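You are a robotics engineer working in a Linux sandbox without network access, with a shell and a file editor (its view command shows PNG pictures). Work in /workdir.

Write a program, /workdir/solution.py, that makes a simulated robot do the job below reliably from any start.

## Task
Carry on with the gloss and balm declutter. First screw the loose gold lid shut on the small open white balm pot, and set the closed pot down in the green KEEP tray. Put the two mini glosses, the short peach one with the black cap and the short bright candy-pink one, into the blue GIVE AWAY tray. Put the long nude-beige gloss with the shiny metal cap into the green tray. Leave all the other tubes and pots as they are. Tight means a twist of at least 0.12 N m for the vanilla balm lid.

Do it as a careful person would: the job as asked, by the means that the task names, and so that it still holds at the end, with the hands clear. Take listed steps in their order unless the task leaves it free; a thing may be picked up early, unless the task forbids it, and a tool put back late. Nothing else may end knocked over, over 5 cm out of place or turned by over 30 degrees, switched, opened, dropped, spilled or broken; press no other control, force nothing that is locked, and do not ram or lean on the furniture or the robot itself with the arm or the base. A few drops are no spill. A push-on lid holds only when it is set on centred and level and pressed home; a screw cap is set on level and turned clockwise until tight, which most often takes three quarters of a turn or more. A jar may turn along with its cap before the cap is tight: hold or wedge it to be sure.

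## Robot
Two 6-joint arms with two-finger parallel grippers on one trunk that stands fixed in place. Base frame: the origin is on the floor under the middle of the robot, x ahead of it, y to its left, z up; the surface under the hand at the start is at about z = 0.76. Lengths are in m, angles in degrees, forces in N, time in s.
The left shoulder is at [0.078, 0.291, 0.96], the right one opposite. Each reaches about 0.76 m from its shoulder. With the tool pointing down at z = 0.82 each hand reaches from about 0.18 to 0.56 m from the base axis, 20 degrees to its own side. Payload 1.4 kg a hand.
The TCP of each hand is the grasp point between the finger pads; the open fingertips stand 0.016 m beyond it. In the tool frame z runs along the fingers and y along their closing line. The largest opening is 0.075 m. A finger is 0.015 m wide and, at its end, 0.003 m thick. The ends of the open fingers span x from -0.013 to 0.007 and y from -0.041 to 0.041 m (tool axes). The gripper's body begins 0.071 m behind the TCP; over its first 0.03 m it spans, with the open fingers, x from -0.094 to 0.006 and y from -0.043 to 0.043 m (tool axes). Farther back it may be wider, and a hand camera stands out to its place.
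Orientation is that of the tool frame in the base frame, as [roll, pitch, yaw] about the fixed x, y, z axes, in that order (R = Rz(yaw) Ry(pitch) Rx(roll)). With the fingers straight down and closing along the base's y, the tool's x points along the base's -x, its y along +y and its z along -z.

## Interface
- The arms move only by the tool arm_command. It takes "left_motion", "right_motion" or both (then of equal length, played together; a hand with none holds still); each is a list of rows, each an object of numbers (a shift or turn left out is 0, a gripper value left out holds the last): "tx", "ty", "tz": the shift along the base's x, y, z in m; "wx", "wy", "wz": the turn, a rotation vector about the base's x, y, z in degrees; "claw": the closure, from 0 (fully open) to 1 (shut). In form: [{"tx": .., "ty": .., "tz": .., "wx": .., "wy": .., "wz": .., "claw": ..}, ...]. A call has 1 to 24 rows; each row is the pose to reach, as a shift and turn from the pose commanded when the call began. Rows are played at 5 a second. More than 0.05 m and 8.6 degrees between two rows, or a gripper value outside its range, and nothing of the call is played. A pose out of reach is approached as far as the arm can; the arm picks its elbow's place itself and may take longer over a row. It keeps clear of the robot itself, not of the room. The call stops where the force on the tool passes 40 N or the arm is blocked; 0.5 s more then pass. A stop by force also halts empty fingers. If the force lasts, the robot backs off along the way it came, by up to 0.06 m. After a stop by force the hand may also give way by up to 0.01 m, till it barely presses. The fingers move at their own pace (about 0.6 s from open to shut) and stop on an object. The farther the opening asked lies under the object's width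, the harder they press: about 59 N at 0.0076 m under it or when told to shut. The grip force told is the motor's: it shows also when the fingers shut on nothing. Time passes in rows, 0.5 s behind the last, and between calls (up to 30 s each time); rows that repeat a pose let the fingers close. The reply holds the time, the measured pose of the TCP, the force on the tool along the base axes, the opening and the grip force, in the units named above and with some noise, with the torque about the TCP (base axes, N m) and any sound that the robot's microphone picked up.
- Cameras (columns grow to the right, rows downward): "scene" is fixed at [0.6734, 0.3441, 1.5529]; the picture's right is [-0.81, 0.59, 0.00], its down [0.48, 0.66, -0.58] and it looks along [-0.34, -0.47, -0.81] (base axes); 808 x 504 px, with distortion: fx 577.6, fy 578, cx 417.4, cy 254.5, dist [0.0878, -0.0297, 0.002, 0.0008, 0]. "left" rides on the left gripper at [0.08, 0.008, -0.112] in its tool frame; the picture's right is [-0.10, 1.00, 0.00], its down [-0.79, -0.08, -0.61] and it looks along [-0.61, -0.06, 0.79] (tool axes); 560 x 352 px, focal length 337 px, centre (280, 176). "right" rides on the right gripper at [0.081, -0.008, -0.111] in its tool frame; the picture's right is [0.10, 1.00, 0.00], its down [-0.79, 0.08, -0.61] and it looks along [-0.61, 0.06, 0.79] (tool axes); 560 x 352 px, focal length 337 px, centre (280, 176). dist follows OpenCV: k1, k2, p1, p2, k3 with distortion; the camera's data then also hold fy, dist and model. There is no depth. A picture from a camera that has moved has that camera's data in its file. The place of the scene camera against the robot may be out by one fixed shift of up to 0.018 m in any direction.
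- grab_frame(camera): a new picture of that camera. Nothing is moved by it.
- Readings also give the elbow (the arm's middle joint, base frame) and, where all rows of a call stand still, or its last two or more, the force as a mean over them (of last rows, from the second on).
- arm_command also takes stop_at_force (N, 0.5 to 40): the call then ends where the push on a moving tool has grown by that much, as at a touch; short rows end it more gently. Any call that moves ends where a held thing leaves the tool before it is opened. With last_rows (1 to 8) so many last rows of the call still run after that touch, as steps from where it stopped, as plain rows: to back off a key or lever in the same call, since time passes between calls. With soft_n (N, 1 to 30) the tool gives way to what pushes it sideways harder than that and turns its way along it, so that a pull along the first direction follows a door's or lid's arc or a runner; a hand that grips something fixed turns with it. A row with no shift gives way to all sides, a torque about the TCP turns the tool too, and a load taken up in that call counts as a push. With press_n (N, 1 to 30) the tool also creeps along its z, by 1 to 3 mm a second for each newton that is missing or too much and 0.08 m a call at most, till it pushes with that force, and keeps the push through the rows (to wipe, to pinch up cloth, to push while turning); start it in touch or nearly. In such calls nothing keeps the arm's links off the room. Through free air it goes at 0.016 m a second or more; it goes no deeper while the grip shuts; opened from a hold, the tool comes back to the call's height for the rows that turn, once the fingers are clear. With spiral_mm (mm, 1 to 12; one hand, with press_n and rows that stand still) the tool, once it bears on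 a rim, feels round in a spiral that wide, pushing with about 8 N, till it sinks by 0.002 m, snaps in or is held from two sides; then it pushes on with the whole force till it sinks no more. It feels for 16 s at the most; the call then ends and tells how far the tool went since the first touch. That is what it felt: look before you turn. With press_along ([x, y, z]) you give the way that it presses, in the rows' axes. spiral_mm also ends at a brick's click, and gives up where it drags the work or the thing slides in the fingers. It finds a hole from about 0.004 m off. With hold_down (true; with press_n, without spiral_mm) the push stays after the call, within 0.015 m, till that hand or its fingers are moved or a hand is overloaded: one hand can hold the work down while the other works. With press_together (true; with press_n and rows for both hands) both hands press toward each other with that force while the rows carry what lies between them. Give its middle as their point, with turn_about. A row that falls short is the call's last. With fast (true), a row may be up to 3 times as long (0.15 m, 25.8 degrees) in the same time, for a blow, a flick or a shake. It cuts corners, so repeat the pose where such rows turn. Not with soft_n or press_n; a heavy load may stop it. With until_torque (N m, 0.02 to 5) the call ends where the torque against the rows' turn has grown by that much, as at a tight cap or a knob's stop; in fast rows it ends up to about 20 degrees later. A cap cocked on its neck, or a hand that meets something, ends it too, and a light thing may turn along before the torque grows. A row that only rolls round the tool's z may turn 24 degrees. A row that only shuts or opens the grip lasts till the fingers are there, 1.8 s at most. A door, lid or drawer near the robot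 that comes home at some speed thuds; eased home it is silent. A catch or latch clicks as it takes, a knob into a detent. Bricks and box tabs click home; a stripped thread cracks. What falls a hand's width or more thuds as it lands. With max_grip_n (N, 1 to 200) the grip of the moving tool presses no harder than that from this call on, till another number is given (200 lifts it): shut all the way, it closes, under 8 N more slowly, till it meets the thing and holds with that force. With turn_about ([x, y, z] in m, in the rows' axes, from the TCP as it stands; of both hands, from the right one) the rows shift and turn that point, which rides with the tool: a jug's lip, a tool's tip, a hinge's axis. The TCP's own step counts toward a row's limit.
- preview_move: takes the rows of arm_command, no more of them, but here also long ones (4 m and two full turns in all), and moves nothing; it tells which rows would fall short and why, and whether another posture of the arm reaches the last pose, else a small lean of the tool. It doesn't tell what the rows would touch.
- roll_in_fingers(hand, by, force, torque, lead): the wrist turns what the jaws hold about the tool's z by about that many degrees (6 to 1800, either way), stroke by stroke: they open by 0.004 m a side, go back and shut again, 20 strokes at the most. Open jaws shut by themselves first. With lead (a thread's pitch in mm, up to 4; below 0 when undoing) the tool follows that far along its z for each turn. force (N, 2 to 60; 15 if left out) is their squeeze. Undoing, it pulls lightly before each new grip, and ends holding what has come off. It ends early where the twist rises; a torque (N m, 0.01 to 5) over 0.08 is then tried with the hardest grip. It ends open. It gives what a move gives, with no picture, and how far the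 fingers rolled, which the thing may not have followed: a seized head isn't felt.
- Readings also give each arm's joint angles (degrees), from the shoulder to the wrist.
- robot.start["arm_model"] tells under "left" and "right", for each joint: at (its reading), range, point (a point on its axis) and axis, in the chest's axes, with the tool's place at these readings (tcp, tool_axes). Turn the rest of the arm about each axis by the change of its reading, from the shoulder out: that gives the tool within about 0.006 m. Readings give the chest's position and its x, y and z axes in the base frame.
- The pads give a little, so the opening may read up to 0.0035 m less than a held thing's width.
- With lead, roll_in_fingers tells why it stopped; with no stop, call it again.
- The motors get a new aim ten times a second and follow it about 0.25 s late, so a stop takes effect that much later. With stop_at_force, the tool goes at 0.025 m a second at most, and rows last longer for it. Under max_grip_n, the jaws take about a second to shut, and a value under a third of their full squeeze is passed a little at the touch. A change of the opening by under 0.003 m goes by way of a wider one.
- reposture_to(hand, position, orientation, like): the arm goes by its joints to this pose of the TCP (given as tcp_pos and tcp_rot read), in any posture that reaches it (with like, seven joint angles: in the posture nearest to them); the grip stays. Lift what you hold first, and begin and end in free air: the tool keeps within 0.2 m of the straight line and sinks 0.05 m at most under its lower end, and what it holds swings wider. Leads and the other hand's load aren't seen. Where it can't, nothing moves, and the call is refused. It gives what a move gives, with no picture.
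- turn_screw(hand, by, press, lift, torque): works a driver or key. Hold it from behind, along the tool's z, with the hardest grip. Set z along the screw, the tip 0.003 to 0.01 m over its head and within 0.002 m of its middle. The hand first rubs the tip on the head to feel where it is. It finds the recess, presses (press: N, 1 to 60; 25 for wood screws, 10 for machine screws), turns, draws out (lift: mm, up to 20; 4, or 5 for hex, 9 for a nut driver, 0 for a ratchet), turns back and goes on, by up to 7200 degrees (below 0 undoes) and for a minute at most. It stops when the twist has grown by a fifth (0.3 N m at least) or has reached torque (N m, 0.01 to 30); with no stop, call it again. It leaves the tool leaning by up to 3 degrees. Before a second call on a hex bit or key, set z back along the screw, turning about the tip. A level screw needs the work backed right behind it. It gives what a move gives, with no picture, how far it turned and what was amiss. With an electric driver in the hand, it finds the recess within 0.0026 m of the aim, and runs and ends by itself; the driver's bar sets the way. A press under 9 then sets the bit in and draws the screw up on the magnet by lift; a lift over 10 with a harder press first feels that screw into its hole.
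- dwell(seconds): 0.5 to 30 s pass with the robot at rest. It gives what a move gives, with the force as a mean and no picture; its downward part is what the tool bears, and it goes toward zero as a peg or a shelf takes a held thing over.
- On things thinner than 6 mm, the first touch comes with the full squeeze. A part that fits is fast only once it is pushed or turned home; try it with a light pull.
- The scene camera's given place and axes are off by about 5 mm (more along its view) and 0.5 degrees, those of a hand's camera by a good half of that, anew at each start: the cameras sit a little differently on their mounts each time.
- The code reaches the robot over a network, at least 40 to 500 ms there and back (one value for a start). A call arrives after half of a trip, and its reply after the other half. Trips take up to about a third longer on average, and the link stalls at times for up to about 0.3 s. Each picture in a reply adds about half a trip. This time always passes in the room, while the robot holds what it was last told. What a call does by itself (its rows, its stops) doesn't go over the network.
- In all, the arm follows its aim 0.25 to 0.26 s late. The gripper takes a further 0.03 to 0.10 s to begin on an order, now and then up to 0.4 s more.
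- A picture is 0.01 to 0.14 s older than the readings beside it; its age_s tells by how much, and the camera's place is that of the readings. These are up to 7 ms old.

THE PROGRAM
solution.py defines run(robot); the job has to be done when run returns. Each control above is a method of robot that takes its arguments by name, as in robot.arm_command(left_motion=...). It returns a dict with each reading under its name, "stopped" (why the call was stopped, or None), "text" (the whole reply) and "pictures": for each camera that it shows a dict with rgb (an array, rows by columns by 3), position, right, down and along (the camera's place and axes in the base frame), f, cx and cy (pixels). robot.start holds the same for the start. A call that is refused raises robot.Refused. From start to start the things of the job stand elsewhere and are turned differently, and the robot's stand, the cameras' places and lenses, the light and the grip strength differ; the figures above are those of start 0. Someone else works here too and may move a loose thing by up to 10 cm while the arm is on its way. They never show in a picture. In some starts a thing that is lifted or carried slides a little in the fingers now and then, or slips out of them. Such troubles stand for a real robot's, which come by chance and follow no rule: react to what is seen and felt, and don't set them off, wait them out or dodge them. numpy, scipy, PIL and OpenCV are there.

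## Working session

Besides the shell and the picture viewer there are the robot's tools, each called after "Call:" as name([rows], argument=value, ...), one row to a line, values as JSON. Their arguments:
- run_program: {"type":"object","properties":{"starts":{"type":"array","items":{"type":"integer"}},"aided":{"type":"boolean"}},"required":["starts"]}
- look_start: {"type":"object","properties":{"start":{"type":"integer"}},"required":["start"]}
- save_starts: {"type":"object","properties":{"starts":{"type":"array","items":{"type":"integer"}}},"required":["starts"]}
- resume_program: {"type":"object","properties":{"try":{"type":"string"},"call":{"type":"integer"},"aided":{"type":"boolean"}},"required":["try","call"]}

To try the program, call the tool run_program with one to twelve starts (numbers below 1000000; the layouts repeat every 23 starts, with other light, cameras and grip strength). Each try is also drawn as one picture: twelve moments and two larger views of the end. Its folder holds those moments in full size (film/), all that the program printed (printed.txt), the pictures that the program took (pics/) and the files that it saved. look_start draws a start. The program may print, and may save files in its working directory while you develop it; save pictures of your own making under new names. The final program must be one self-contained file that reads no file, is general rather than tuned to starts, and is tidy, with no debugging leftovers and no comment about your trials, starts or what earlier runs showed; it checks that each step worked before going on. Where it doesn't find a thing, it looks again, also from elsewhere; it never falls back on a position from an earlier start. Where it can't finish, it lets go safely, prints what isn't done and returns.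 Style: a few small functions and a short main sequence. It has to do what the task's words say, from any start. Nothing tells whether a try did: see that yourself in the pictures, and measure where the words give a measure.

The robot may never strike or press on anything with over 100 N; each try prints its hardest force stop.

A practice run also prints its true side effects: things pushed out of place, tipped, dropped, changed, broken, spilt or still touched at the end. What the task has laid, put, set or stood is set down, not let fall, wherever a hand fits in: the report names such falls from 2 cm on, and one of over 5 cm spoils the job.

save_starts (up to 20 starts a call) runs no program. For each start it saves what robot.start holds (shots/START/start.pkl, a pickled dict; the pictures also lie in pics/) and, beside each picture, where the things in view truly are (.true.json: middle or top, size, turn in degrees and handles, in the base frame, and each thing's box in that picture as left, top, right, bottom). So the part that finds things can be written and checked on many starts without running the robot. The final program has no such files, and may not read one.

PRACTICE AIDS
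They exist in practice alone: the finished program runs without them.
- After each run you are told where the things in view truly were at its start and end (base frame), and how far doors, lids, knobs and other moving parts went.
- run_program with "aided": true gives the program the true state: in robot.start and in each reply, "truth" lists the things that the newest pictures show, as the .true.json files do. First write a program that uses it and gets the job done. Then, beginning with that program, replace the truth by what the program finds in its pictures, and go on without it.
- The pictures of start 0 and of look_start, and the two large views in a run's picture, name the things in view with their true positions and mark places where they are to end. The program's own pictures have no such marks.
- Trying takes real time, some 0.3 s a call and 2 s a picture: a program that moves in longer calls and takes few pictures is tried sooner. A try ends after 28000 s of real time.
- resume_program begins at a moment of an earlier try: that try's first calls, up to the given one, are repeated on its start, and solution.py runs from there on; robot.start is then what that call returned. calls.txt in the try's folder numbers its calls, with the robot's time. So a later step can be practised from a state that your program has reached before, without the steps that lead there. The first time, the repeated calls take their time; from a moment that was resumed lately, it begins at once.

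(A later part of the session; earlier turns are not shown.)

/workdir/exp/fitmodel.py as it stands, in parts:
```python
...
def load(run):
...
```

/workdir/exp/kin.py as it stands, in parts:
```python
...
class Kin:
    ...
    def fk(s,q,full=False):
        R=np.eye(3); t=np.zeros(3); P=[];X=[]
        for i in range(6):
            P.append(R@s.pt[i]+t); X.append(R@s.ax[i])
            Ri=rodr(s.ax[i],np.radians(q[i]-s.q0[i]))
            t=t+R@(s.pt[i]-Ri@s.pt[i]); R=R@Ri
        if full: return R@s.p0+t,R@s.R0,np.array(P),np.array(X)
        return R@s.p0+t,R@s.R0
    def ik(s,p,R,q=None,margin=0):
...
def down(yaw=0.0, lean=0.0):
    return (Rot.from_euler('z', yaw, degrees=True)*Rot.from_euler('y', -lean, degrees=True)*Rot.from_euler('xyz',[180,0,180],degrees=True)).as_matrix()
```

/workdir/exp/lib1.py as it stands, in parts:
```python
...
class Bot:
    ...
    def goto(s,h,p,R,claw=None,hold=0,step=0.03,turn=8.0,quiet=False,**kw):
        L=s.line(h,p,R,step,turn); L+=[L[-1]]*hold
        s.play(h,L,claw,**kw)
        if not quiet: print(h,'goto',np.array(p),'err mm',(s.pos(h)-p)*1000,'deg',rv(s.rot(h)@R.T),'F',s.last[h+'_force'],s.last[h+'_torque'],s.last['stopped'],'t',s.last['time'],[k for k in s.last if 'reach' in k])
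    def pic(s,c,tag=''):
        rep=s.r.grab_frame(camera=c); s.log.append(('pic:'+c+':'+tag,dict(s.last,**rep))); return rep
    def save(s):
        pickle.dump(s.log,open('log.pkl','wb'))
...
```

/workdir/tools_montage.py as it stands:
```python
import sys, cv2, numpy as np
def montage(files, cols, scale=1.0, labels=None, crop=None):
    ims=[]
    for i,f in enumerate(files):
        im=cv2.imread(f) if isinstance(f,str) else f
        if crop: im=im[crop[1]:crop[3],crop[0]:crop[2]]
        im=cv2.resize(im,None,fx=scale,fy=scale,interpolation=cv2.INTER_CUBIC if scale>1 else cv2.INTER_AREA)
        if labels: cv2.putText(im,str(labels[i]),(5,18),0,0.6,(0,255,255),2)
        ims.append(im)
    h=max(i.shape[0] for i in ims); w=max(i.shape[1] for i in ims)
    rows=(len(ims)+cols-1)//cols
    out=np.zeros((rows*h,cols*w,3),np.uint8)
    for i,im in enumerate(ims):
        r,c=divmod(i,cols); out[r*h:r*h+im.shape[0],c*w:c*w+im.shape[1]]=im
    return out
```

View /workdir/tmp/m.png

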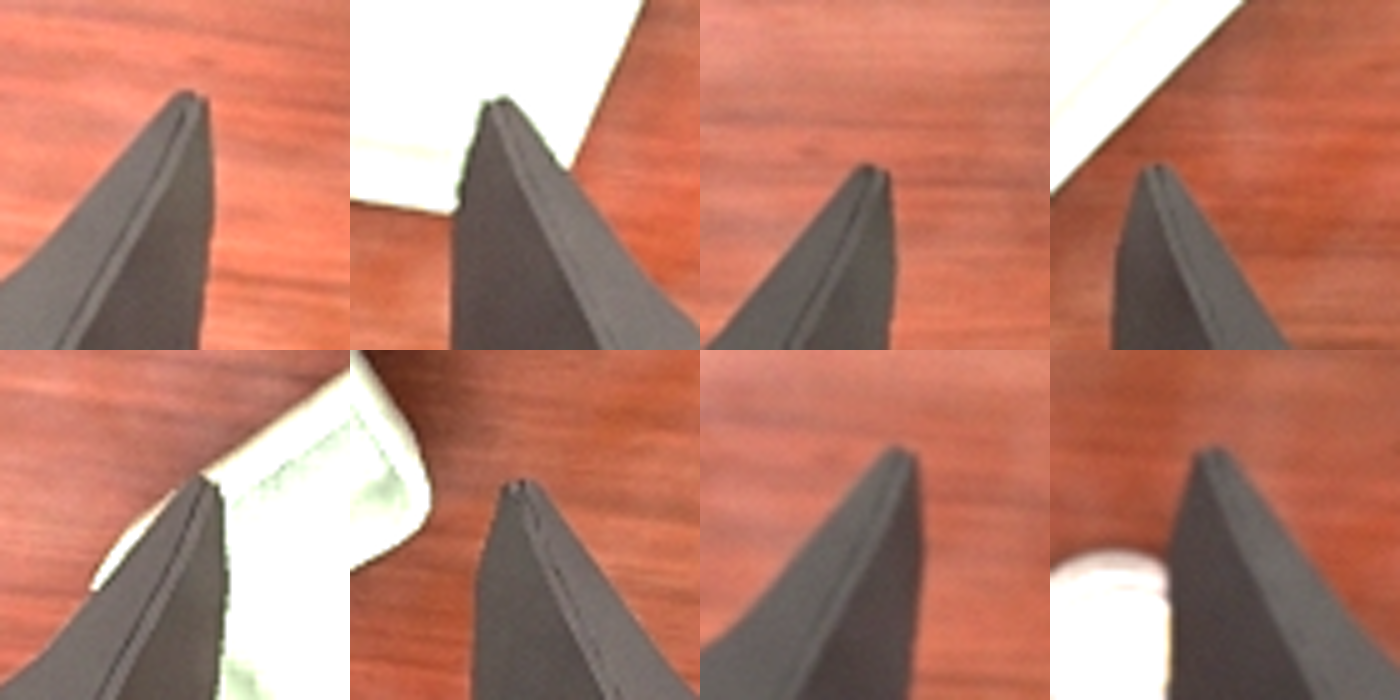

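```bash
cd /workdir; python3 - <<'E'
import pickle,numpy as np
from scipy.spatial.transform import Rotation as Rot
np.set_printoptions(precision=3,suppress=True,linewidth=200)
for s in range(40):
    d=pickle.load(open(f'shots/{s}/start.pkl','rb')); h='left'; p=d['pictures'][h]
    R=Rot.from_euler('xyz',d[h+'_tcp_rot'],degrees=True).as_matrix()
    sc=d['pictures']['scene']
    if s<24: print(s,R.T@(p['position']-d[h+'_tcp_pos']),R.T@p['along'],p['f'],d['pictures']['right']['f'],p['rgb'].shape[:2],p.get('dist'),np.array(d['left_tcp_pos']),d['left_width'],'|',sc['f'],sc['rgb'].shape[:2],sc.get('model'))
E
python3 -c "
from tools_montage import *
s=list(range(1,21))
cv2.imwrite(f'tmp/m.png',montage([f'shots/{i}/pics/000_{\"left\" if i%2 else \"right\"}.png' for i in s],4,0.7,s))"
```

```text
0 [ 0.08   0.007 -0.112] [-0.61 -0.06  0.79] 336.7 336.7 (352, 560) None [0.296 0.153 0.979] 0.0751 | 577.6 (504, 808) radial
1 [ 0.079  0.008 -0.111] [-0.609 -0.06   0.791] 336.7 336.7 (352, 560) None [0.299 0.144 1.002] 0.075 | 644.9 (504, 808) radial
2 [ 0.08   0.007 -0.112] [-0.609 -0.059  0.791] 336.7 336.7 (352, 560) None [0.304 0.139 0.98 ] 0.0749 | 531.1 (504, 808) radial
3 [ 0.079  0.007 -0.112] [-0.607 -0.061  0.792] 336.7 336.7 (352, 560) None [0.264 0.064 0.98 ] 0.0751 | 520.5 (504, 808) radial
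4 [ 0.081  0.006 -0.112] [-0.61  -0.058  0.79 ] 336.7 336.7 (352, 560) None [0.289 0.165 1.026] 0.0752 | 676.9 (504, 808) radial
5 [ 0.081  0.007 -0.112] [-0.609 -0.061  0.791] 336.7 336.7 (352, 560) None [0.282 0.432 0.977] 0.0747 | 586.8 (504, 808) radial
6 [ 0.079  0.009 -0.112] [-0.609 -0.061  0.791] 336.7 336.7 (352, 560) None [0.327 0.221 0.979] 0.075 | 660.9 (504, 808) radial
7 [ 0.081  0.008 -0.112] [-0.609 -0.059  0.791] 336.7 336.7 (352, 560) None [0.258 0.47  0.977] 0.0751 | 676.9 (504, 808) radial
8 [ 0.08   0.006 -0.112] [-0.608 -0.06   0.791] 336.7 336.7 (352, 560) None [0.277 0.187 1.028] 0.0748 | 616.1 (504, 808) radial
9 [ 0.08   0.007 -0.112] [-0.609 -0.058  0.791] 336.7 336.7 (352, 560) None [0.318 0.097 0.98 ] 0.0753 | 569.6 (504, 808) radial
10 [ 0.08   0.007 -0.112] [-0.61  -0.059  0.791] 336.7 336.7 (352, 560) None [0.3   0.147 0.98 ] 0.0749 | 665.9 (504, 808) radial
11 [ 0.081  0.007 -0.112] [-0.609 -0.06   0.791] 336.7 336.7 (352, 560) None [0.3   0.145 1.014] 0.0751 | 676.9 (504, 808) radial
12 [ 0.08   0.009 -0.112] [-0.61  -0.061  0.79 ] 336.7 336.7 (352, 560) None [0.302 0.138 0.98 ] 0.0751 | 650.0 (504, 808) radial
13 [ 0.079  0.008 -0.112] [-0.61  -0.058  0.791] 336.7 336.7 (352, 560) None [0.31  0.123 1.004] 0.0749 | 605.3 (504, 808) radial
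14 [ 0.079  0.007 -0.112] [-0.611 -0.061  0.79 ] 336.7 336.7 (352, 560) None [0.262 0.466 0.977] 0.0751 | 561.7 (504, 808) radial
15 [ 0.08   0.009 -0.112] [-0.607 -0.06   0.792] 336.7 336.7 (352, 560) None [0.317 0.1   0.98 ] 0.0749 | 500.3 (504, 808) radial
16 [ 0.08   0.006 -0.112] [-0.61 -0.06  0.79] 336.7 336.7 (352, 560) None [0.292 0.159 0.98 ] 0.0752 | 676.9 (504, 808) radial
17 [ 0.079  0.008 -0.112] [-0.61  -0.059  0.79 ] 336.7 336.7 (352, 560) None [0.306 0.131 0.979] 0.0751 | 591.2 (504, 808) radial
18 [ 0.08   0.007 -0.112] [-0.609 -0.059  0.791] 336.7 336.7 (352, 560) None [0.29  0.166 1.008] 0.0748 | 555.7 (504, 808) radial
19 [ 0.08   0.009 -0.112] [-0.608 -0.06   0.792] 336.7 336.7 (352, 560) None [0.25  0.108 1.018] 0.0748 | 614.7 (504, 808) radial
20 [ 0.079  0.008 -0.112] [-0.609 -0.059  0.791] 336.7 336.7 (352, 560) None [0.31  0.125 0.98 ] 0.0751 | 557.2 (504, 808) radial
21 [ 0.08   0.009 -0.112] [-0.609 -0.06   0.791] 336.7 336.7 (352, 560) None [0.304 0.139 0.98 ] 0.075 | 508.3 (504, 808) radial
22 [ 0.079  0.008 -0.112] [-0.61 -0.06  0.79] 336.7 336.7 (352, 560) None [0.253 0.107 1.011] 0.075 | 599.0 (504, 808) radial
23 [ 0.08   0.007 -0.112] [-0.609 -0.06   0.791] 336.7 336.7 (352, 560) None [0.306 0.132 0.979] 0.0752 | 572.3 (504, 808) radial
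```

View /workdir/tmp/m.png

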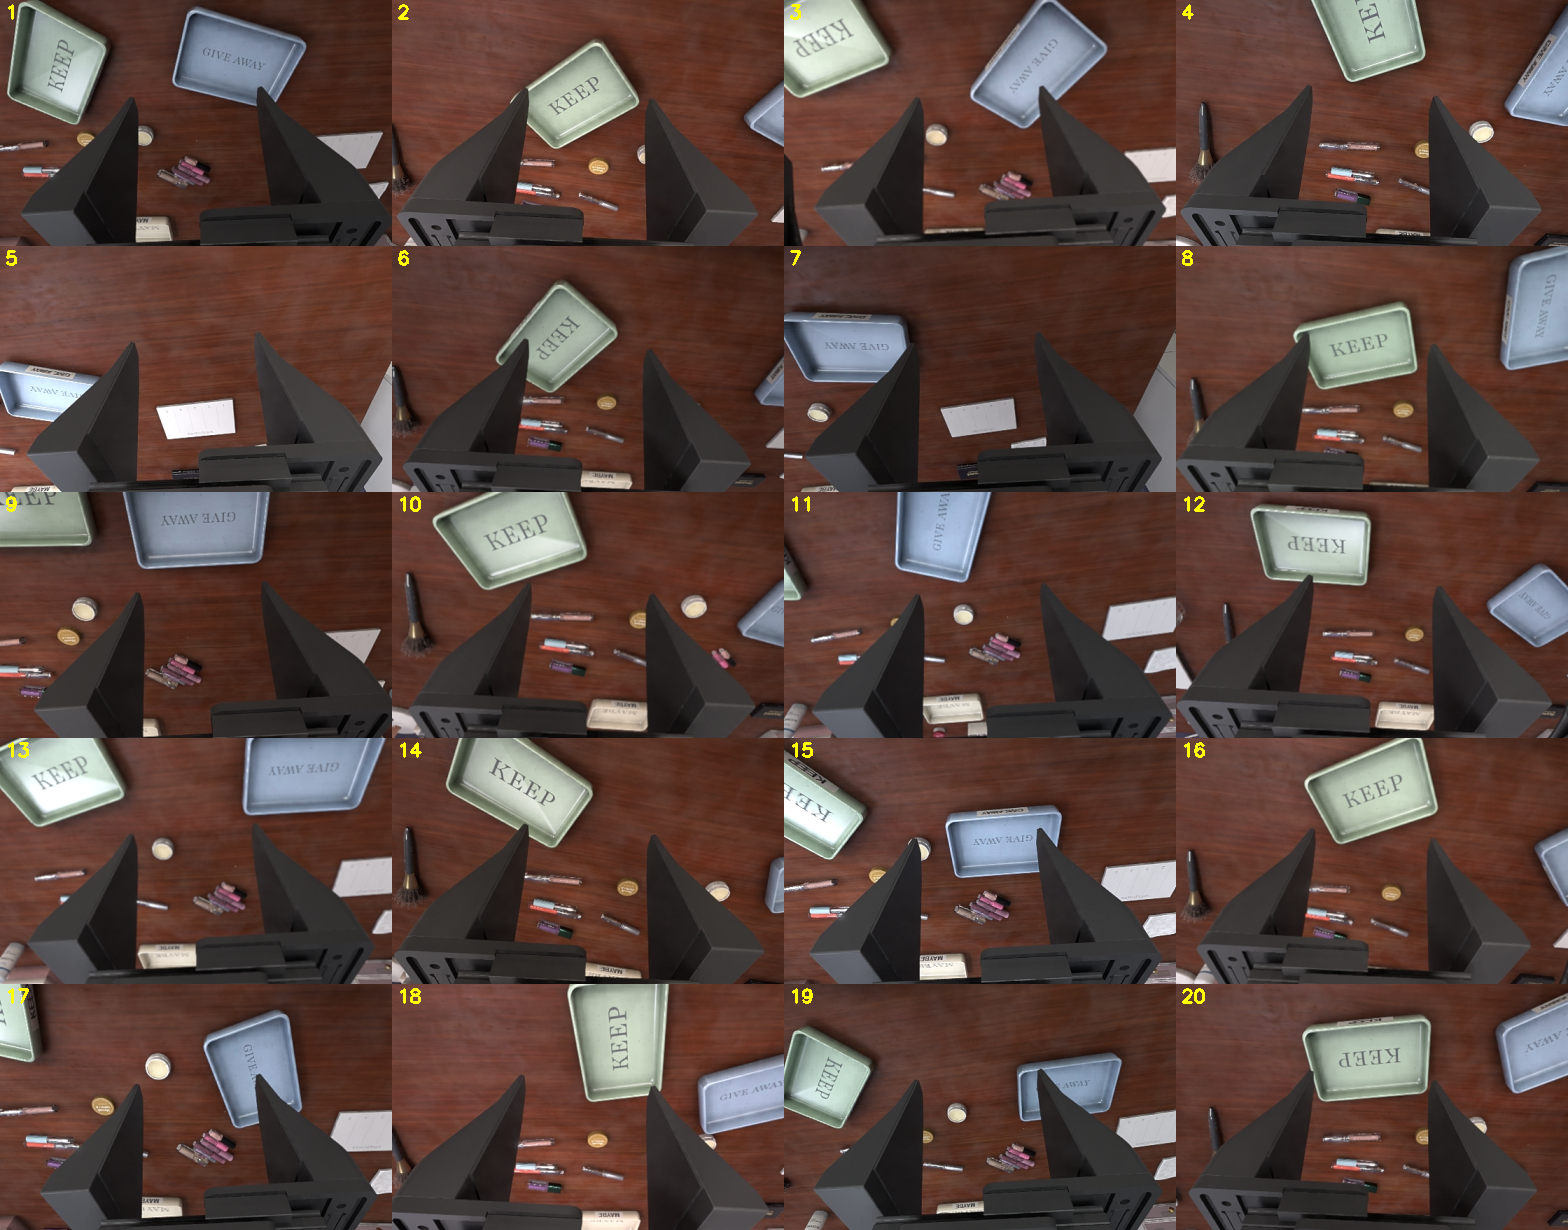

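```bash
cd /workdir; cat exp/kin.py exp/lib1.py > solution.py; cat >> solution.py <<'E'
def run(robot):
    b=Bot(robot); Q=dict(quiet=True)
    b.goto('left',[0.25,0.40,0.95],down(0),**Q)
    b.goto('right',[0.37,-0.12,0.86],down(0),**Q)
    for c in [0,0.25,0.5,0.75,0.9,0]:
        b.goto('right',*b.cmd['right'],claw=c,hold=4,**Q); b.pic('right','claw')
    b.goto('right',[0.40,-0.08,0.90],down(0),**Q)
    b.goto('left',[0.42,0.13,0.93],down(-90,30),**Q); b.pic('left','side')
    b.goto('left',[0.42,0.09,0.90],down(-90,35),**Q); b.pic('left','side')
    b.goto('right',[0.40,-0.10,0.90],down(-90),**Q); b.pic('left','side')
    b.goto('left',[0.42,0.2,0.93],down(-90,35),**Q)
    b.goto('right',[0.40,-0.10,0.90],down(0),**Q); b.pic('left','side')
    b.goto('left',[0.25,0.40,0.95],down(0),**Q)
    # press tests
    for yaw,lean in [(10,0),(10,30),(60,15)]:
        p=np.array([0.49,-0.30,0.80]); R=down(yaw,lean)
        b.goto('right',p+[0,0,0.05],R,claw=0.5,**Q); b.goto('right',p,R,**Q)
        for z in list(np.arange(0.785,0.735,-0.005))+[0.75,0.76,0.77,0.78,0.80]:
            b.goto('right',[p[0],p[1],z],R,hold=3,tag='press',**Q)
            if b.last['stopped']: print('stopped',b.last['stopped']); break
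    b.goto('right',p,R,**Q)
    b.save()
E
```

```text
(no output)
```

Call:
run_program(starts=[0])

```text
start 0: the program ran to its end; ended at 110 s after 80 calls; force stops 0; side effects: none; picture: runs/005_start0/film.png
truly, at the start (base frame, m): vanilla balm pot middle [0.528, -0.017, 0.768], turned -124.0 degrees; keep tray top [0.367, -0.107, 0.764], turned -92.0 degrees; peach mini lip gloss middle [0.59, 0.113, 0.767], turned -39.0 degrees; give away tray middle [0.447, 0.139, 0.774], turned -150.0 degrees; pink mini lip gloss middle [0.601, 0.103, 0.766], turned -39.0 degrees; nude lip gloss middle [0.529, -0.215, 0.767], turned -174.0 degrees; keep tray middle [0.367, -0.107, 0.774], turned -92.0 degrees; vanilla balm lid middle [0.52, -0.09, 0.764], turned -90.0 degrees; nude lip gloss wand middle [0.531, -0.234, 0.767], turned -174.0 degrees; clear lip gloss middle [0.604, -0.202, 0.767], turned 176.0 degrees; clear lip gloss wand middle [0.603, -0.221, 0.767], turned 176.0 degrees; peach mini lip gloss wand middle [0.6, 0.125, 0.767], turned -39.0 degrees; coral lip gloss wand middle [0.619, -0.214, 0.767], turned -4.0 degrees; slim cherry lipstick middle [0.62, -0.096, 0.766], turned -22.0 degrees; pink mini lip gloss wand middle [0.609, 0.113, 0.766], turned -39.0 degrees; coral lip gloss middle [0.617, -0.232, 0.767], turned -4.0 degrees
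truly, at the end (base frame, m): vanilla balm pot middle [0.528, -0.017, 0.768], turned -124.0 degrees; keep tray top [0.367, -0.107, 0.764], turned -92.0 degrees; peach mini lip gloss middle [0.59, 0.113, 0.767], turned -39.0 degrees; give away tray middle [0.447, 0.139, 0.774], turned -150.0 degrees; pink mini lip gloss middle [0.601, 0.103, 0.766], turned -39.0 degrees; nude lip gloss middle [0.529, -0.215, 0.767], turned -174.0 degrees; keep tray middle [0.367, -0.107, 0.774], turned -92.0 degrees; nude lip gloss wand middle [0.531, -0.234, 0.767], turned -174.0 degrees; clear lip gloss wand middle [0.603, -0.221, 0.767], turned 176.0 degrees; coral lip gloss middle [0.617, -0.232, 0.767], turned -4.0 degrees; clear lip gloss middle [0.604, -0.202, 0.767], turned 176.0 degrees; coral lip gloss wand middle [0.619, -0.214, 0.767], turned -4.0 degrees; orchid shimmer lip gloss middle [0.675, -0.221, 0.771], turned -14.0 degrees; vanilla balm lid middle [0.52, -0.09, 0.764], turned -90.0 degrees; makeup brush middle [0.56, -0.49, 0.776], turned -10.0 degrees; orchid shimmer lip gloss wand middle [0.679, -0.207, 0.771], turned -14.0 degrees
```

```bash
cd /workdir; cat > tmp/a.py <<'E'
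import sys; sys.path.insert(0,'exp'); sys.path.insert(0,'.')
from kin import *
from tools_montage import *
np.set_printoptions(precision=2,suppress=True,linewidth=200)
log=pickle.load(open('runs/005_start0/log.pkl','rb')); k=Kin(log[0][1],'right')
ims=[np.clip((r['pictures']['left']['rgb'][...,::-1]/255.)**0.6*255,0,255).astype(np.uint8) for t,r in log if t=='pic:left:side']
cv2.imwrite('tmp/m.png',montage(ims,2,1.5))
for t,r in log:
    if t=='press':
        q=np.array(r['right_joint angles'])[k.keep]; c=k.ik(*r['cmd']['right'],q)[0]
        p,R,P,X=k.fk(q,True); J=np.vstack([np.cross(X,p-P).T,X.T])
        if round(r['cmd']['right'][0][2]*1000)%10==0: print('%.3f'%r['cmd']['right'][0][2],(np.array(r['right_tcp_pos'])-[0.49,-0.3,0.776])*1000,np.array(r['right_force']),'c-q',c-q,'tau',-J.T@np.r_[r['right_force'],r['right_torque']])
print([l for l in log[-8][1]['text'].split('\n') if 'force' in l])
E
python3 tmp/a.py
```

```text
0.780 [ 1.5 -0.1 11.8] [0.5 0.7 2.4] c-q [ 0.04  1.21 -0.25 -0.16 -0.2  -0.27] tau [-0.28  1.03  0.59 -0.02  0.1  -0.05]
0.770 [ 2.6 -0.3  1.4] [0.  0.  1.5] c-q [ 0.04  0.97  0.13 -0.3  -0.2  -0.27] tau [ 0.02  0.58  0.25 -0.1  -0.02 -0.02]
0.760 [ 2.7  0.4 -1.2] [-4.5  0.   5.4] c-q [-0.06  1.79  0.3  -1.29 -0.1  -0.27] tau [ 0.05  1.46 -0.39 -1.24  0.08 -0.08]
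0.750 [ 2.6  0.2 -1.7] [-2.9 -0.2  8.5] c-q [-0.06  2.77  0.67 -2.64 -0.1  -0.27] tau [ 0.1   3.04  0.75 -0.97  0.   -0.02]
0.740 [ 2.7 -0.2 -2.2] [-2.6  0.3 11.9] c-q [ 0.04  3.9   0.93 -3.93 -0.1  -0.27] tau [-0.12  4.39  1.41 -1.13  0.15 -0.04]
0.750 [ 2.8  0.  -1.6] [-0.6  0.   7.9] c-q [ 0.04  2.77  0.77 -2.74 -0.1  -0.27] tau [ 0.    3.14  1.33 -0.47  0.04 -0.  ]
0.760 [ 2.8  0.  -1. ] [ 0.3 -0.6  5.4] c-q [ 0.04  1.69  0.4  -1.39 -0.1  -0.27] tau [ 0.27  2.25  1.12 -0.18 -0.1   0.02]
0.770 [ 2.5  0.2 -0.2] [-3.3  0.2  1.9] c-q [-0.06  0.77 -0.07 -0.1  -0.1  -0.27] tau [-0.08  0.23 -0.67 -0.81  0.02 -0.04]
0.780 [-3.3  0.1  1.3] [-1.5 -0.6 -1.3] c-q [ 0.04 -0.09 -0.55  0.04 -0.1  -0.27] tau [ 0.29 -0.79 -0.74 -0.29 -0.12 -0.02]
0.800 [-4.9 -0.2 16. ] [ 0.6 -0.4 -1.2] c-q [ 0.04 -0.94 -0.53  0.08 -0.1  -0.17] tau [ 0.21 -0.38 -0.03  0.21 -0.1  -0.02]
0.780 [2.2 1.1 9.9] [-0.4  0.3  2.1] c-q [-0.24  0.82  0.19 -0.43 -0.35 -0.09] tau [-0.15  0.74  0.35  0.02  0.06  0.  ]
0.770 [3.3 1.2 3.1] [ 0.2 -0.5  4.8] c-q [-0.24  1.24  0.29 -0.75 -0.25 -0.09] tau [ 0.25  1.88  1.23  0.31 -0.02 -0.04]
0.760 [3.1 1.3 2.3] [-3.2  0.8 11.1] c-q [-0.14  2.71  0.5  -2.33 -0.05 -0.09] tau [-0.43  3.75  1.43 -0.05  0.39 -0.09]
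0.750 [3.1 2.  1.2] [-7.8 -1.1 18. ] c-q [-0.04  4.13  0.62 -3.88  0.55 -0.09] tau [ 0.31  5.75  1.41 -0.53  0.25 -0.03]
0.740 [3.1 2.4 0.2] [-12.8  -2.6  24.5] c-q [ 0.16  5.7   0.76 -5.49  1.15 -0.09] tau [ 0.87  7.52  1.13 -1.12  0.25 -0.  ]
0.750 [3.1 2.4 1.2] [-5.4 -0.8 16.7] c-q [ 0.26  4.13  0.62 -3.78  1.25 -0.09] tau [ 0.19  5.68  2.05 -0.06  0.3  -0.02]
0.760 [3.2 2.3 2. ] [-3.3 -1.3 10.4] c-q [ 0.16  2.61  0.4  -2.13  1.25 -0.09] tau [ 0.42  3.54  1.31 -0.03  0.18 -0.01]
0.770 [3.1 2.4 2.4] [-2.3 -1.1  5.3] c-q [ 0.26  1.14  0.09 -0.35  1.25 -0.09] tau [ 0.35  1.77  0.5  -0.08  0.09  0.04]
0.780 [3.2 2.4 3.3] [ 0.9  0.  -0.9] c-q [ 0.06 -0.28 -0.21  1.37  0.95 -0.09] tau [-0.04 -0.14  0.19  0.2   0.07  0.01]
0.800 [-4.5  1.  17.1] [-0.7 -0.7 -1.8] c-q [ 0.06 -0.65 -0.66  0.49  0.35 -0.09] tau [ 0.28 -0.8  -0.71 -0.25 -0.04  0.  ]
0.780 [ 2.2 -1.6 10.8] [ 0.3 -0.6  0.9] c-q [ 0.25  0.86  0.22 -0.39 -0.06 -0.19] tau [ 0.29  0.37  0.27  0.04 -0.13 -0.01]
0.770 [ 3.5 -1.4  1.6] [ 0.6 -0.4  2.7] c-q [ 0.15  0.81  0.45 -0.47 -0.06 -0.19] tau [ 0.18  1.1   0.72  0.05 -0.03 -0.01]
0.760 [ 3.6 -1.2  0.8] [ 0.  -1.9  7.1] c-q [ 0.15  1.9   0.89 -2.01 -0.06 -0.19] tau [ 0.77  2.72  1.42 -0.12 -0.26  0.04]
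0.750 [ 3.3 -1.6  0.3] [ 0.  -0.7 11.3] c-q [ 0.25  3.15  1.15 -3.51 -0.06 -0.19] tau [ 0.21  4.41  2.35 -0.11 -0.06  0.04]
0.740 [ 3.6 -1.6 -0.6] [-4.3 -1.2 15.6] c-q [ 0.25  4.34  1.42 -4.98 -0.06 -0.19] tau [ 0.44  5.29  1.61 -1.21 -0.1  -0.14]
0.750 [ 3.6 -1.8  0.1] [-1.1 -0.2 11.8] c-q [ 0.25  3.05  1.15 -3.51 -0.06 -0.29] tau [ 0.03  4.34  1.97 -0.45  0.03 -0.05]
0.760 [ 3.3 -1.7  0.9] [ 1.2 -0.1  6.9] c-q [ 0.25  1.9   0.89 -2.01 -0.06 -0.19] tau [ 0.07  2.89  1.86  0.21  0.02 -0.02]
0.770 [ 3.6 -1.5  1.4] [ 0.9 -0.9  2.3] c-q [ 0.25  0.81  0.45 -0.47 -0.06 -0.29] tau [ 0.4   1.03  0.78  0.16 -0.1   0.02]
0.780 [-0.2 -1.9  2.1] [ 0.1  0.  -1.3] c-q [ 0.25 -0.24 -0.08  0.31 -0.06 -0.19] tau [ 0.05 -0.45 -0.19  0.08  0.02 -0.03]
0.800 [-4.3 -1.7 16.8] [-0.4  0.1 -1.9] c-q [ 0.25 -0.96 -0.12 -0.13 -0.06 -0.19] tau [-0.   -0.79 -0.53 -0.06 -0.05 -0.04]
['left_force: [1.1, 0.9, -0.1]', 'left_mean force: [0.84, 0.37, -0.27]', 'left_grip_force: 0.1', 'right_force: [-4.3, -1.2, 15.6]', 'right_mean force: [-3.88, -0.8, 15.74]', 'right_grip_force: 1.0']
```

View /workdir/tmp/m.png

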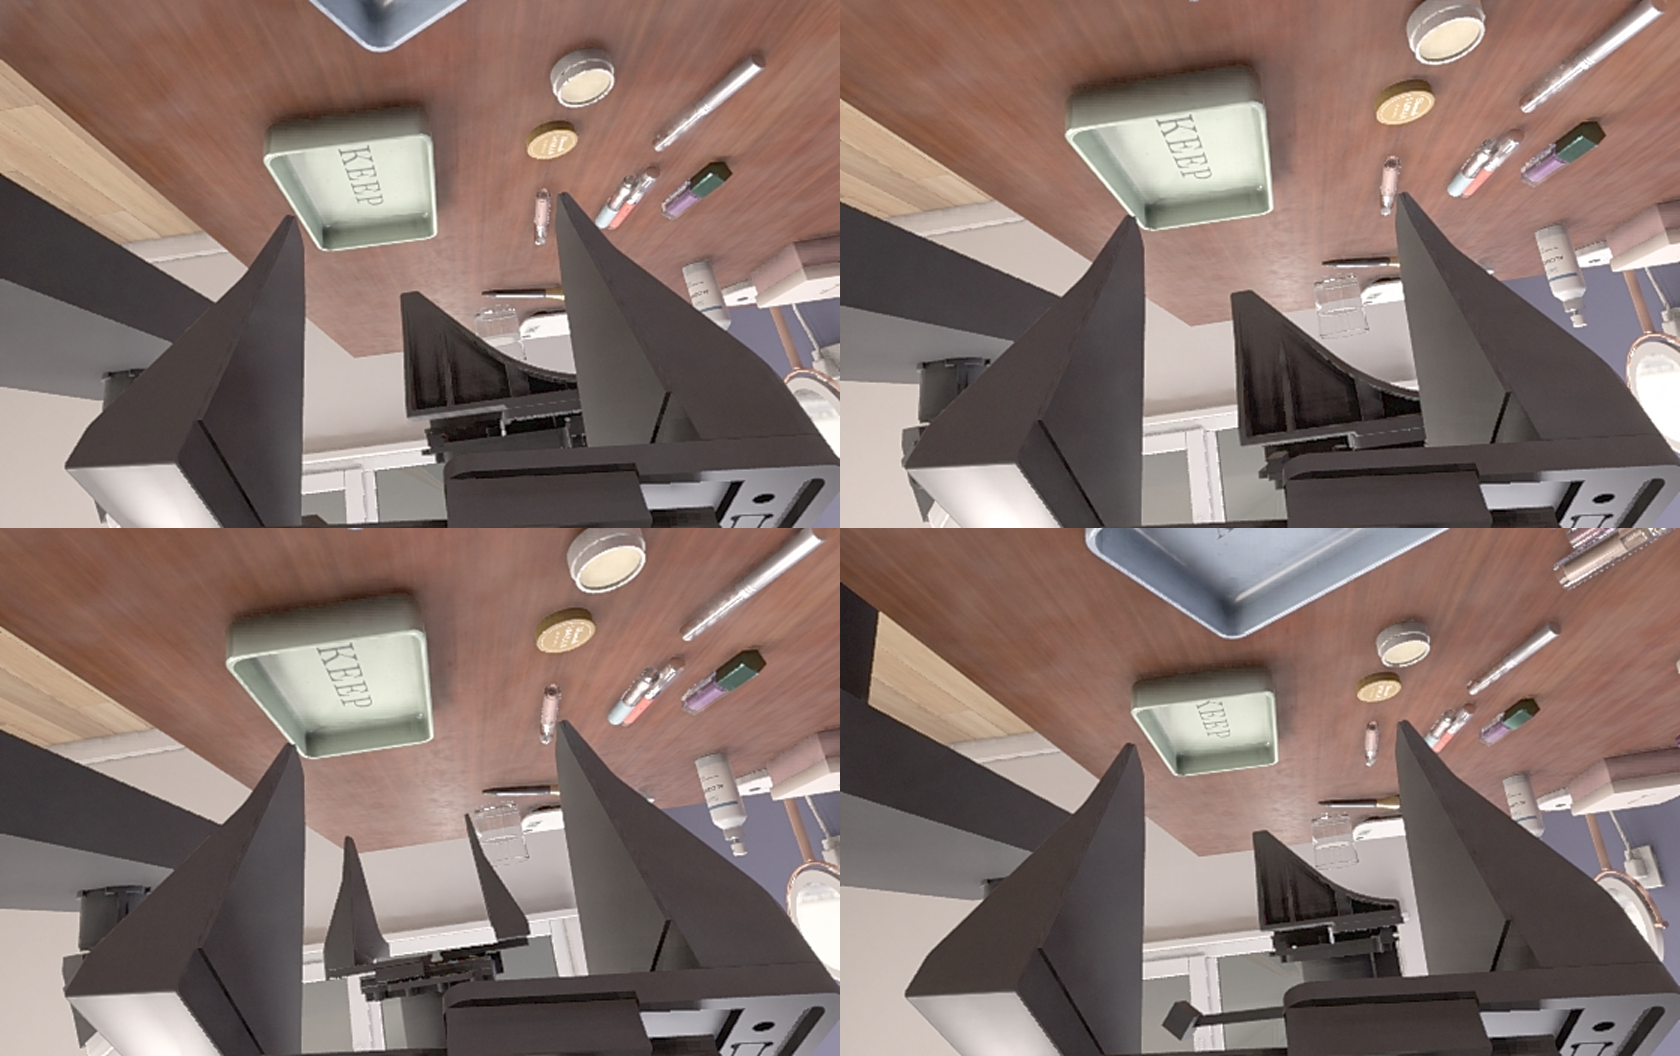

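```bash
cd /workdir; mkdir -p src; cat > src/00_head.py <<'E'
"""Gloss and balm declutter.

Each arm first measures its own errors from the wood grain that its hand camera sees.
Every thing is then found by colour and shape, looked at from close by, gripped with the
fingertips and carried low over the table. Lengths are in m and angles in degrees.
"""
from itertools import combinations

import cv2
import numpy as np
from scipy.ndimage import map_coordinates
from scipy.optimize import least_squares, minimize
from scipy.spatial.transform import Rotation

TABLE = 0.76
UP = np.array([0.0, 0.0, 1.0])


class Setback(Exception):
    """A step did not work and may be tried again."""


# ---------------------------------------------------------------- geometry

def turn(vector):
    return cv2.Rodrigues(np.radians(np.asarray(vector, float)))[0]


def pose(position, rotation=np.eye(3)):
    result = np.eye(4)
    result[:3, :3], result[:3, 3] = rotation, position
    return result


def gap(goal, start):
    """Shift and turn, in base axes, that lead from one pose to another."""
    spin = Rotation.from_matrix(goal[:3, :3] @ start[:3, :3].T).as_rotvec(degrees=True)
    return np.r_[goal[:3, 3] - start[:3, 3], spin]


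def moved(start, shift, spin=(0, 0, 0)):
    return pose(start[:3, 3] + shift, turn(spin) @ start[:3, :3])


def transform(matrix, points):
    """Apply a pose, a homography or a camera matrix to rows of points."""
    result = points @ matrix[:, :-1].T + matrix[:, -1]
    return result[..., :-1] / result[..., -1:]


def hand(position, yaw, lean, roll=0.0):
    """Pose of fingertips that point down, leaning out towards the heading yaw."""
    return pose(position, turn(UP * yaw) @ turn([roll, 0, 0]) @ turn([0, 180 - lean, 0]))


def heading(vector):
    return np.degrees(np.arctan2(vector[1], vector[0]))


def along(angle):
    return np.array([np.cos(np.radians(angle)), np.sin(np.radians(angle)), 0.0])


E
cat > src/10_arm.py <<'E'
# ---------------------------------------------------------------- arms

OPENING = 0.075
TIP = pose([0.003, 0, 0.016])
JOINTS = [0, 1, 3, 4, 5, 6]
STIFFNESS = np.radians([80, 80, 80, 10, 10, 10])
DEAD_BAND = np.array([0.17, 0.7, 0.45, 0.3, 0.3, 0.28])
BACKLASH = np.array([0.14, 0.02, 0.02, 0.02, 0.08, 0.05])
# Spread of the errors: joint zeros, sag under weight, base height and tilt, camera mount.
ERROR_SPREAD = np.r_[0.01, 1, 1, 2, 2, 2, 0.01, 1, 1, 3, 3, 0.01, 0.003, 0.5, 0.5, [0.003] * 3, [0.4] * 3]


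class Arm:
    """One arm, steered by the true pose of the point between its fingertips."""

    def __init__(self, robot, side):
        model = robot.start["arm_model"][side]
        chest = pose(robot.start["chest position"], np.transpose(robot.start["chest axes"]))
        self.robot, self.side = robot, side
        self.sign = 1 if side == "left" else -1
        self.zero = np.array(model["at"])[JOINTS]
        self.limits = np.array(model["range"])[JOINTS].T
        self.pivots = transform(chest, np.array(model["point"])[JOINTS])
        self.axes = np.array(model["axis"])[JOINTS] @ chest[:3, :3].T
        self.home = chest @ pose(model["tcp"], Rotation.from_matrix(np.transpose(model["tool_axes"])).as_matrix())
        self.error = np.zeros(len(ERROR_SPREAD))
        self.q, self.slack, self.lead = self.zero, np.zeros(6), np.zeros(6)
        self.read(robot.start)

    def read(self, reply):
        q = np.array(reply[self.side + "_joint angles"])[JOINTS]
        self.slack = np.clip(self.slack + q - self.q, -BACKLASH, BACKLASH)
        self.q, self.reply = q, reply
        self.width = reply[self.side + "_width"]
        angles = Rotation.from_euler("xyz", reply[self.side + "_tcp_rot"], degrees=True)
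        self.tcp = pose(reply[self.side + "_tcp_pos"], angles.as_matrix())

    def chain(self, q):
        """Pose of the TCP as the motors read it, and the fingertips' motion per degree."""
        frame, pivots, axes = np.eye(4), [], []
        for pivot, axis, angle in zip(self.pivots, self.axes, q - self.zero):
            pivots.append(transform(frame, pivot))
            axes.append(frame[:3, :3] @ axis)
            rotation = turn(axis * angle)
            frame = frame @ pose(pivot - rotation @ pivot, rotation)
        tcp = frame @ self.home
        levers = np.cross(axes, (tcp @ TIP)[:3, 3] - np.array(pivots))
        return tcp, np.vstack([np.radians(levers.T), np.transpose(axes)])

    def correction(self, q, slack):
        """Transform from where the hand is read to where it truly is."""
        tcp, jacobian = self.chain(q)
        centre = tcp[:3, :3] @ [-0.045, 0, -0.14]
        weight = np.degrees(jacobian[2]) + np.cross(jacobian[3:].T, centre)[:, 2]
        true_q = q + self.error[:6] + self.error[6:12] * weight - slack
        tilt = turn([*self.error[13:15], 0])
        base = pose(self.pivots[0] - tilt @ self.pivots[0] + UP * self.error[12], tilt)
        return base @ self.chain(true_q)[0] @ np.linalg.inv(tcp)

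    def tip(self):
        return self.correction(self.q, self.slack) @ self.tcp @ TIP

    def solve(self, goal, q=None, margin=2.5):
        """Joint angles that bring the fingertips to a pose, or None if it is out of reach."""
        q = self.q if q is None else q
        for _ in range(25):
            tcp, jacobian = self.chain(q)
            miss = gap(goal, self.correction(q, self.slack) @ tcp @ TIP)
            if np.abs(miss[:3]).max() < 5e-5 and np.abs(miss[3:]).max() < 0.02:
                return q
            step = np.linalg.lstsq(jacobian, miss, rcond=None)[0]
            q = np.clip(q + step / max(1, np.abs(step).max() / 25), self.limits[0] + margin, self.limits[1] - margin)
        return None

    def bearing(self, place):
        return heading(place[:2] - self.pivots[0, :2])

    def distance(self, place):
        return np.linalg.norm(place[:2] - self.pivots[0, :2])

    def play(self, path, opening=None, load=(0, 0, 0), **options):
        """Run through joint angles, leading each joint by its friction and by the load it bears."""
        for first in range(0, len(path), 24):
            start, previous, rows = self.chain(self.q + self.lead)[0], self.q, []
            for q in path[first:first + 24]:
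                wanted = np.clip((q - previous) / 0.15, -1, 1)
                self.lead = self.lead + np.abs(wanted) * (np.sign(wanted) * DEAD_BAND - self.lead)
                step = gap(self.chain(q + self.lead)[0], start)
                rows.append(dict(zip(["tx", "ty", "tz", "wx", "wy", "wz"], step.tolist())))
                if opening is not None:
                    rows[-1]["claw"] = float(np.clip(1 - opening / OPENING, 0, 1))
                previous = q
            self.read(self.robot.arm_command(**{self.side + "_motion": rows}, **options))

    def line(self, goal, step=0.03):
        """Joint angles along the straight way to a pose, or None if a part is out of reach."""
        start = self.tip()
        way = gap(goal, start)
        count = int(np.ceil(max(np.linalg.norm(way[:3]) / step, np.linalg.norm(way[3:]) / 7, 0.01)))
        path = [self.q]
        for share in np.arange(1, count + 1) / count:
            path.append(self.solve(moved(start, way[:3] * share, way[3:] * share), path[-1]))
            if path[-1] is None:
                return None
        return path[1:]

    def move(self, goal, step=0.03, **options):
        path = self.line(goal, step)
        if path is None:
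            raise Setback("a pose is out of reach")
        self.play(path, **options)

    def grip(self, opening, **options):
        self.play([self.q] * 5, opening, **options)

    def look(self):
        return View(self.robot.grab_frame(camera=self.side)["pictures"][self.side], self)


E
cat > src/20_view.py <<'E'
# ---------------------------------------------------------------- pictures

class View:
    """A picture without distortion, and the camera's true place."""

    def __init__(self, picture, arm=None):
        self.lens = np.array([[picture["f"], 0, picture["cx"] - 0.5],
                              [0, picture.get("fy", picture["f"]), picture["cy"] - 0.5], [0, 0, 1]])
        self.rgb = picture["rgb"].astype(np.float32)
        if picture.get("dist") is not None:
            self.rgb = cv2.undistort(self.rgb, self.lens, np.array(picture["dist"], float))
        axes = Rotation.from_matrix(np.transpose([picture["right"], picture["down"], picture["along"]]))
        self.given, self.arm = pose(picture["position"], axes.as_matrix()), arm
        if arm:
            self.q, self.slack, self.tcp, self.width = arm.q, arm.slack, arm.tcp, arm.width
        self.update()

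    def update(self):
        """Place the camera by the arm's present calibration."""
        self.camera = self.given
        if self.arm:
            correction = self.arm.correction(self.q, self.slack)
            self.camera = correction @ self.given @ pose(self.arm.error[15:18], turn(self.arm.error[18:]))
            self.tool = correction @ self.tcp
        self.matrix = self.lens @ np.linalg.inv(self.camera)[:3]

    def project(self, points):
        return transform(self.matrix, points)

    def plane(self, z):
        """Homography from x and y at a height to pixels."""
        return np.c_[self.matrix[:, :2], self.matrix[:, 2] * z + self.matrix[:, 3]]

    def ground(self, pixels, z=TABLE):
        return transform(np.linalg.inv(self.plane(z)), pixels)

    def wood(self):
        logs = np.log(cv2.GaussianBlur(self.rgb, (0, 0), 1.0) + 4)
        tones = np.dstack([logs[..., 0] - logs[..., 1], logs[..., 1] - logs[..., 2], logs.mean(2)])
        usual = np.median(tones[(tones[..., 0] > 0.3) & (tones[..., 2] < 4.9)], axis=0)
        return (np.abs(tones - usual) < [0.27, 0.22, 0.55]).all(2)


E
cat > src/30_calib.py <<'E'
# ---------------------------------------------------------------- calibration

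MAP = np.array([[0.001, 0, 0.15], [0, 0.001, -0.55], [0, 0, 1]])
MAP_SIZE = (700, 1100)
FINGER_ENDS = np.array([[0.006, -0.039, 0.016], [0.006, 0.039, 0.016]])
# Ahead, sideways, height of the fingertips, yaw from the arm's own bearing, lean.
SURVEY = [(0.31, 0.24, 0.19, 0, 0), (0.38, 0.08, 0.16, 15, 0), (0.44, 0.26, 0.13, -45, 8),
          (0.52, 0.20, 0.13, 0, 20), (0.58, 0.12, 0.07, -10, 33), (0.52, 0.04, 0.07, 35, 22),
          (0.47, 0.10, 0.08, 80, 3), (0.50, 0.14, 0.06, 10, 12), (0.47, 0.05, 0.07, -50, 10)]


def grain_map(view):
    """The wood grain as seen from straight above, and where it is seen."""
    def flat(image):
        return cv2.warpPerspective(image, warp, MAP_SIZE, flags=cv2.INTER_LINEAR | cv2.WARP_INVERSE_MAP)

    def mean(radius):
        return cv2.GaussianBlur(grey * seen, (0, 0), radius) / (cv2.GaussianBlur(seen, (0, 0), radius) + 1e-6)

    warp = view.plane(TABLE) @ MAP
    grey = flat(cv2.GaussianBlur(np.log(view.rgb.sum(2) + 10), (0, 0), 0.7))
    cells = np.moveaxis(np.indices(MAP_SIZE[::-1])[::-1], 0, 2)
    near = np.linalg.norm(transform(MAP, cells) - view.camera[:2, 3], axis=2) < 1.5 * (view.camera[2, 3] - TABLE)
    near &= cells @ warp[2, :2] + warp[2, 2] > 0
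    seen = np.float32(near & (flat(cv2.erode(np.float32(view.wood()), np.ones((7, 7)))) > 0.99))
    return np.clip((mean(0.9) - mean(4)) * seen, -0.05, 0.05), seen, warp


def match_grain(first, second, half, reach):
    """Rows of a pixel in each of two pictures that show one spot, and a 2 x 2 weight."""
    edge, matches = half + reach, []
    shared = cv2.blur(first[1], (2 * half,) * 2) * cv2.blur(second[1], (2 * half,) * 2)
    for y, x in np.argwhere(shared[edge:-edge:half, edge:-edge:half] > 0.55) * half + edge:
        scores = cv2.matchTemplate(second[0][y - edge:y + edge + 1, x - edge:x + edge + 1],
                                   first[0][y - half:y + half + 1, x - half:x + half + 1], cv2.TM_CCORR_NORMED)
        _, best, _, (i, j) = cv2.minMaxLoc(scores)
        if best < 0.5 or not (0 < i < 2 * reach and 0 < j < 2 * reach):
            continue
        peak = scores[j - 1:j + 2, i - 1:i + 2].astype(float)
        skew = (peak[0, 2] + peak[2, 0] - peak[0, 0] - peak[2, 2]) / 4
        curve = np.array([[2 * best - peak[1, 0] - peak[1, 2], skew], [skew, 2 * best - peak[0, 1] - peak[2, 1]]])
        if np.linalg.eigvalsh(curve)[0] > 0.003:
            fine = np.linalg.solve(curve, [peak[1, 2] - peak[1, 0], peak[2, 1] - peak[0, 1]]) / 2
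            matches.append(np.r_[transform(first[2], np.array([x, y])),
                                 transform(second[2], fine + [x + i - reach, y + j - reach]),
                                 np.linalg.cholesky(curve / (1.05 - best)).T.ravel()])
    return np.reshape(matches, (-1, 8))


def finger_pixels(views):
    """Where the ends of the open fingers stand out against the wood."""
    redness = np.percentile([view.rgb[..., 0] - view.rgb[..., 1] for view in views], 70, axis=0)
    ends = []
    for x, y in np.int32(views[0].project(transform(views[0].tool, FINGER_ENDS))):
        window = redness[y - 32:y + 40, x - 45:x + 45]
        finger, wood = np.percentile(window, [3, 65])
        cover = np.clip(2 * (wood - window) / (wood - finger) - 0.5, 0, 1)
        _, labels, stats, _ = cv2.connectedComponentsWithStats(np.uint8(cover > 0))
        cover *= labels == 1 + stats[1:, cv2.CC_STAT_AREA].argmax()
        top = np.interp(3.0, np.maximum.accumulate(cover.sum(1)), np.arange(len(cover)))
        rows = np.exp(-0.5 * (np.arange(len(cover)) - top - 2) ** 2) @ cover
        ends.append([x - 45 + rows @ np.arange(len(rows)) / rows.sum(), y - 32 + top])
    return np.array(ends)


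def calibrate(arm, views):
    """Fit the arm's errors so that all pictures agree on the grain and on the fingers."""
    def misfit(scaled):
        arm.error = scaled * ERROR_SPREAD
        for view in views:
            view.update()
        grain = [np.einsum("nij,nj->ni", m[:, 4:].reshape(-1, 2, 2), a.ground(m[:, :2]) - b.ground(m[:, 2:4]))
                 for a, b, m in pairs]
        grain = np.concatenate(grain).ravel() * 1000 / tolerance
        fingers = np.mean([view.project(transform(view.tool, FINGER_ENDS)) for view in views], axis=0) - ends
        return np.r_[0.3 * np.sign(grain) * np.sqrt(np.log1p(grain ** 2)), fingers.ravel() / 0.3, scaled]

    ends = finger_pixels(views)
    for half, reach, tolerance in [(26, 20, 2.0), (20, 8, 0.5), (14, 3, 0.2)]:
        maps = [grain_map(view) for view in views]
        pairs = [(views[i], views[j], match_grain(maps[i], maps[j], half, reach))
                 for i, j in combinations(range(len(views)), 2)]
        misfit(least_squares(misfit, arm.error / ERROR_SPREAD, ftol=1e-4, max_nfev=25).x)


E
cat > build.sh <<'E'
#!/bin/bash
# usage: build.sh [experiment main]
cd /workdir; cat src/[0-9]*.py > solution.py
cp solution.py tmp/core.py
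if [ -n "$1" ]; then cat exp/dev.py "$1" >> solution.py; fi
E
chmod +x build.sh; ./build.sh
cat > tmp/a.py <<'E'
import sys,pickle,time; sys.path.insert(0,'tmp')
from core import *
np.set_printoptions(precision=2,suppress=True,linewidth=200)
class R: pass
for run in ['004_start0','004_start10']:
  log=pickle.load(open(f'runs/{run}/log.pkl','rb')); poses,cnt,M=pickle.load(open(f'runs/{run}/ba.pkl','rb'))
  r=R(); r.start=log[0][1]; A={h:Arm(r,h) for h in ['left','right']}; V={h:[] for h in A}; i=0
  for t,rep in log[1:]:
    for a in A.values(): a.read(rep)
    if t.startswith('pic') and 'scene' not in t:
        h=t.split(':')[1]; v=View(rep['pictures'][h],A[h]); v.true=pose(*poses[i]); 
        if cnt[i]>400: V[h].append(v)
        i+=1
  for h in A:
    t0=time.time(); calibrate(A[h],V[h][:9]); print(run,h,'t',round(time.time()-t0,1),A[h].error/ERROR_SPREAD)
    E=[]
    for v in V[h]:
        v.update(); tip=v.tool@TIP; tt=v.true@np.linalg.inv(v.camera)@tip; E.append(np.r_[gap(tt,tip)*[1000,1000,1000,1,1,1],tip[:2,3]])
    E=np.array(E); yw=np.radians(E[:,5].mean()); E[:,0]+=yw*E[:,7]*1000; E[:,1]-=yw*E[:,6]*1000
    print('   mean',E[:,:6].mean(0),'std',E[:,:6].std(0),'z max',np.abs(E[:,2]).max().round(2), 'ends',finger_pixels(V[h][:9]).ravel(),finger_pixels(V[h][9:18]).ravel())
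E
python3 tmp/a.py
```

```text
004_start0 left t 5.7 [  0.     0.47  -0.14  -0.32   0.93  -4.63   0.    -0.19  -0.07   1.22  -1.08  -0.    -0.95   1.04  -0.87  -1.09   2.12   0.43  -0.     5.58 -25.05]
   mean [-13.31   8.73  -1.55  -1.02  -2.3   -2.9 ] std [2.43 3.87 1.34 2.03 1.76 0.24] z max 3.71 ends [192.29  77.   375.7  127.84] [207.59  76.   375.88 127.7 ]
004_start0 right t 6.0 [-0.02 -0.62 -0.66  0.43 -0.1  -1.45  0.   -1.09 -5.26 -0.61 -1.54 -0.   -0.22  0.05 -1.14  0.63  1.28  0.48  1.5  -0.19 -0.1 ]
   mean [ 7.72 16.45  0.07 -0.13 -0.17 -2.28] std [0.77 0.65 0.56 0.11 0.22 0.08] z max 1.22 ends [186.59 118.34 366.78 133.72] [186.68 118.28 366.73 134.06]
004_start10 left t 6.8 [ 0.01  0.04  1.    0.71  0.11  0.84 -0.   -1.75  1.67 -1.04 -1.25 -0.    0.77 -0.29 -1.27 -0.17 -0.65  1.59 -0.09  0.19 -1.27]
   mean [ 8.18 11.15  0.75 -0.13 -0.29 -1.69] std [0.63 0.55 0.8  0.07 0.1  0.06] z max 1.94 ends [189.27 140.62 375.56 126.01] [189.16 140.67 375.56 126.  ]
004_start10 right t 5.6 [-0.01 -0.81 -0.07 -1.33 -0.2  -1.18 -0.   -2.8  -3.21  0.65 -4.15  0.   -1.04  0.74 -2.94 -0.09 -0.83 -0.12  0.48 -0.74 -0.07]
   mean [-9.09  7.83  1.77  0.01 -0.   -1.23] std [0.74 0.89 0.3  0.13 0.19 0.04] z max 2.43 ends [193.86 130.56 371.82 145.28] [193.69 130.57 371.74 145.03]
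```

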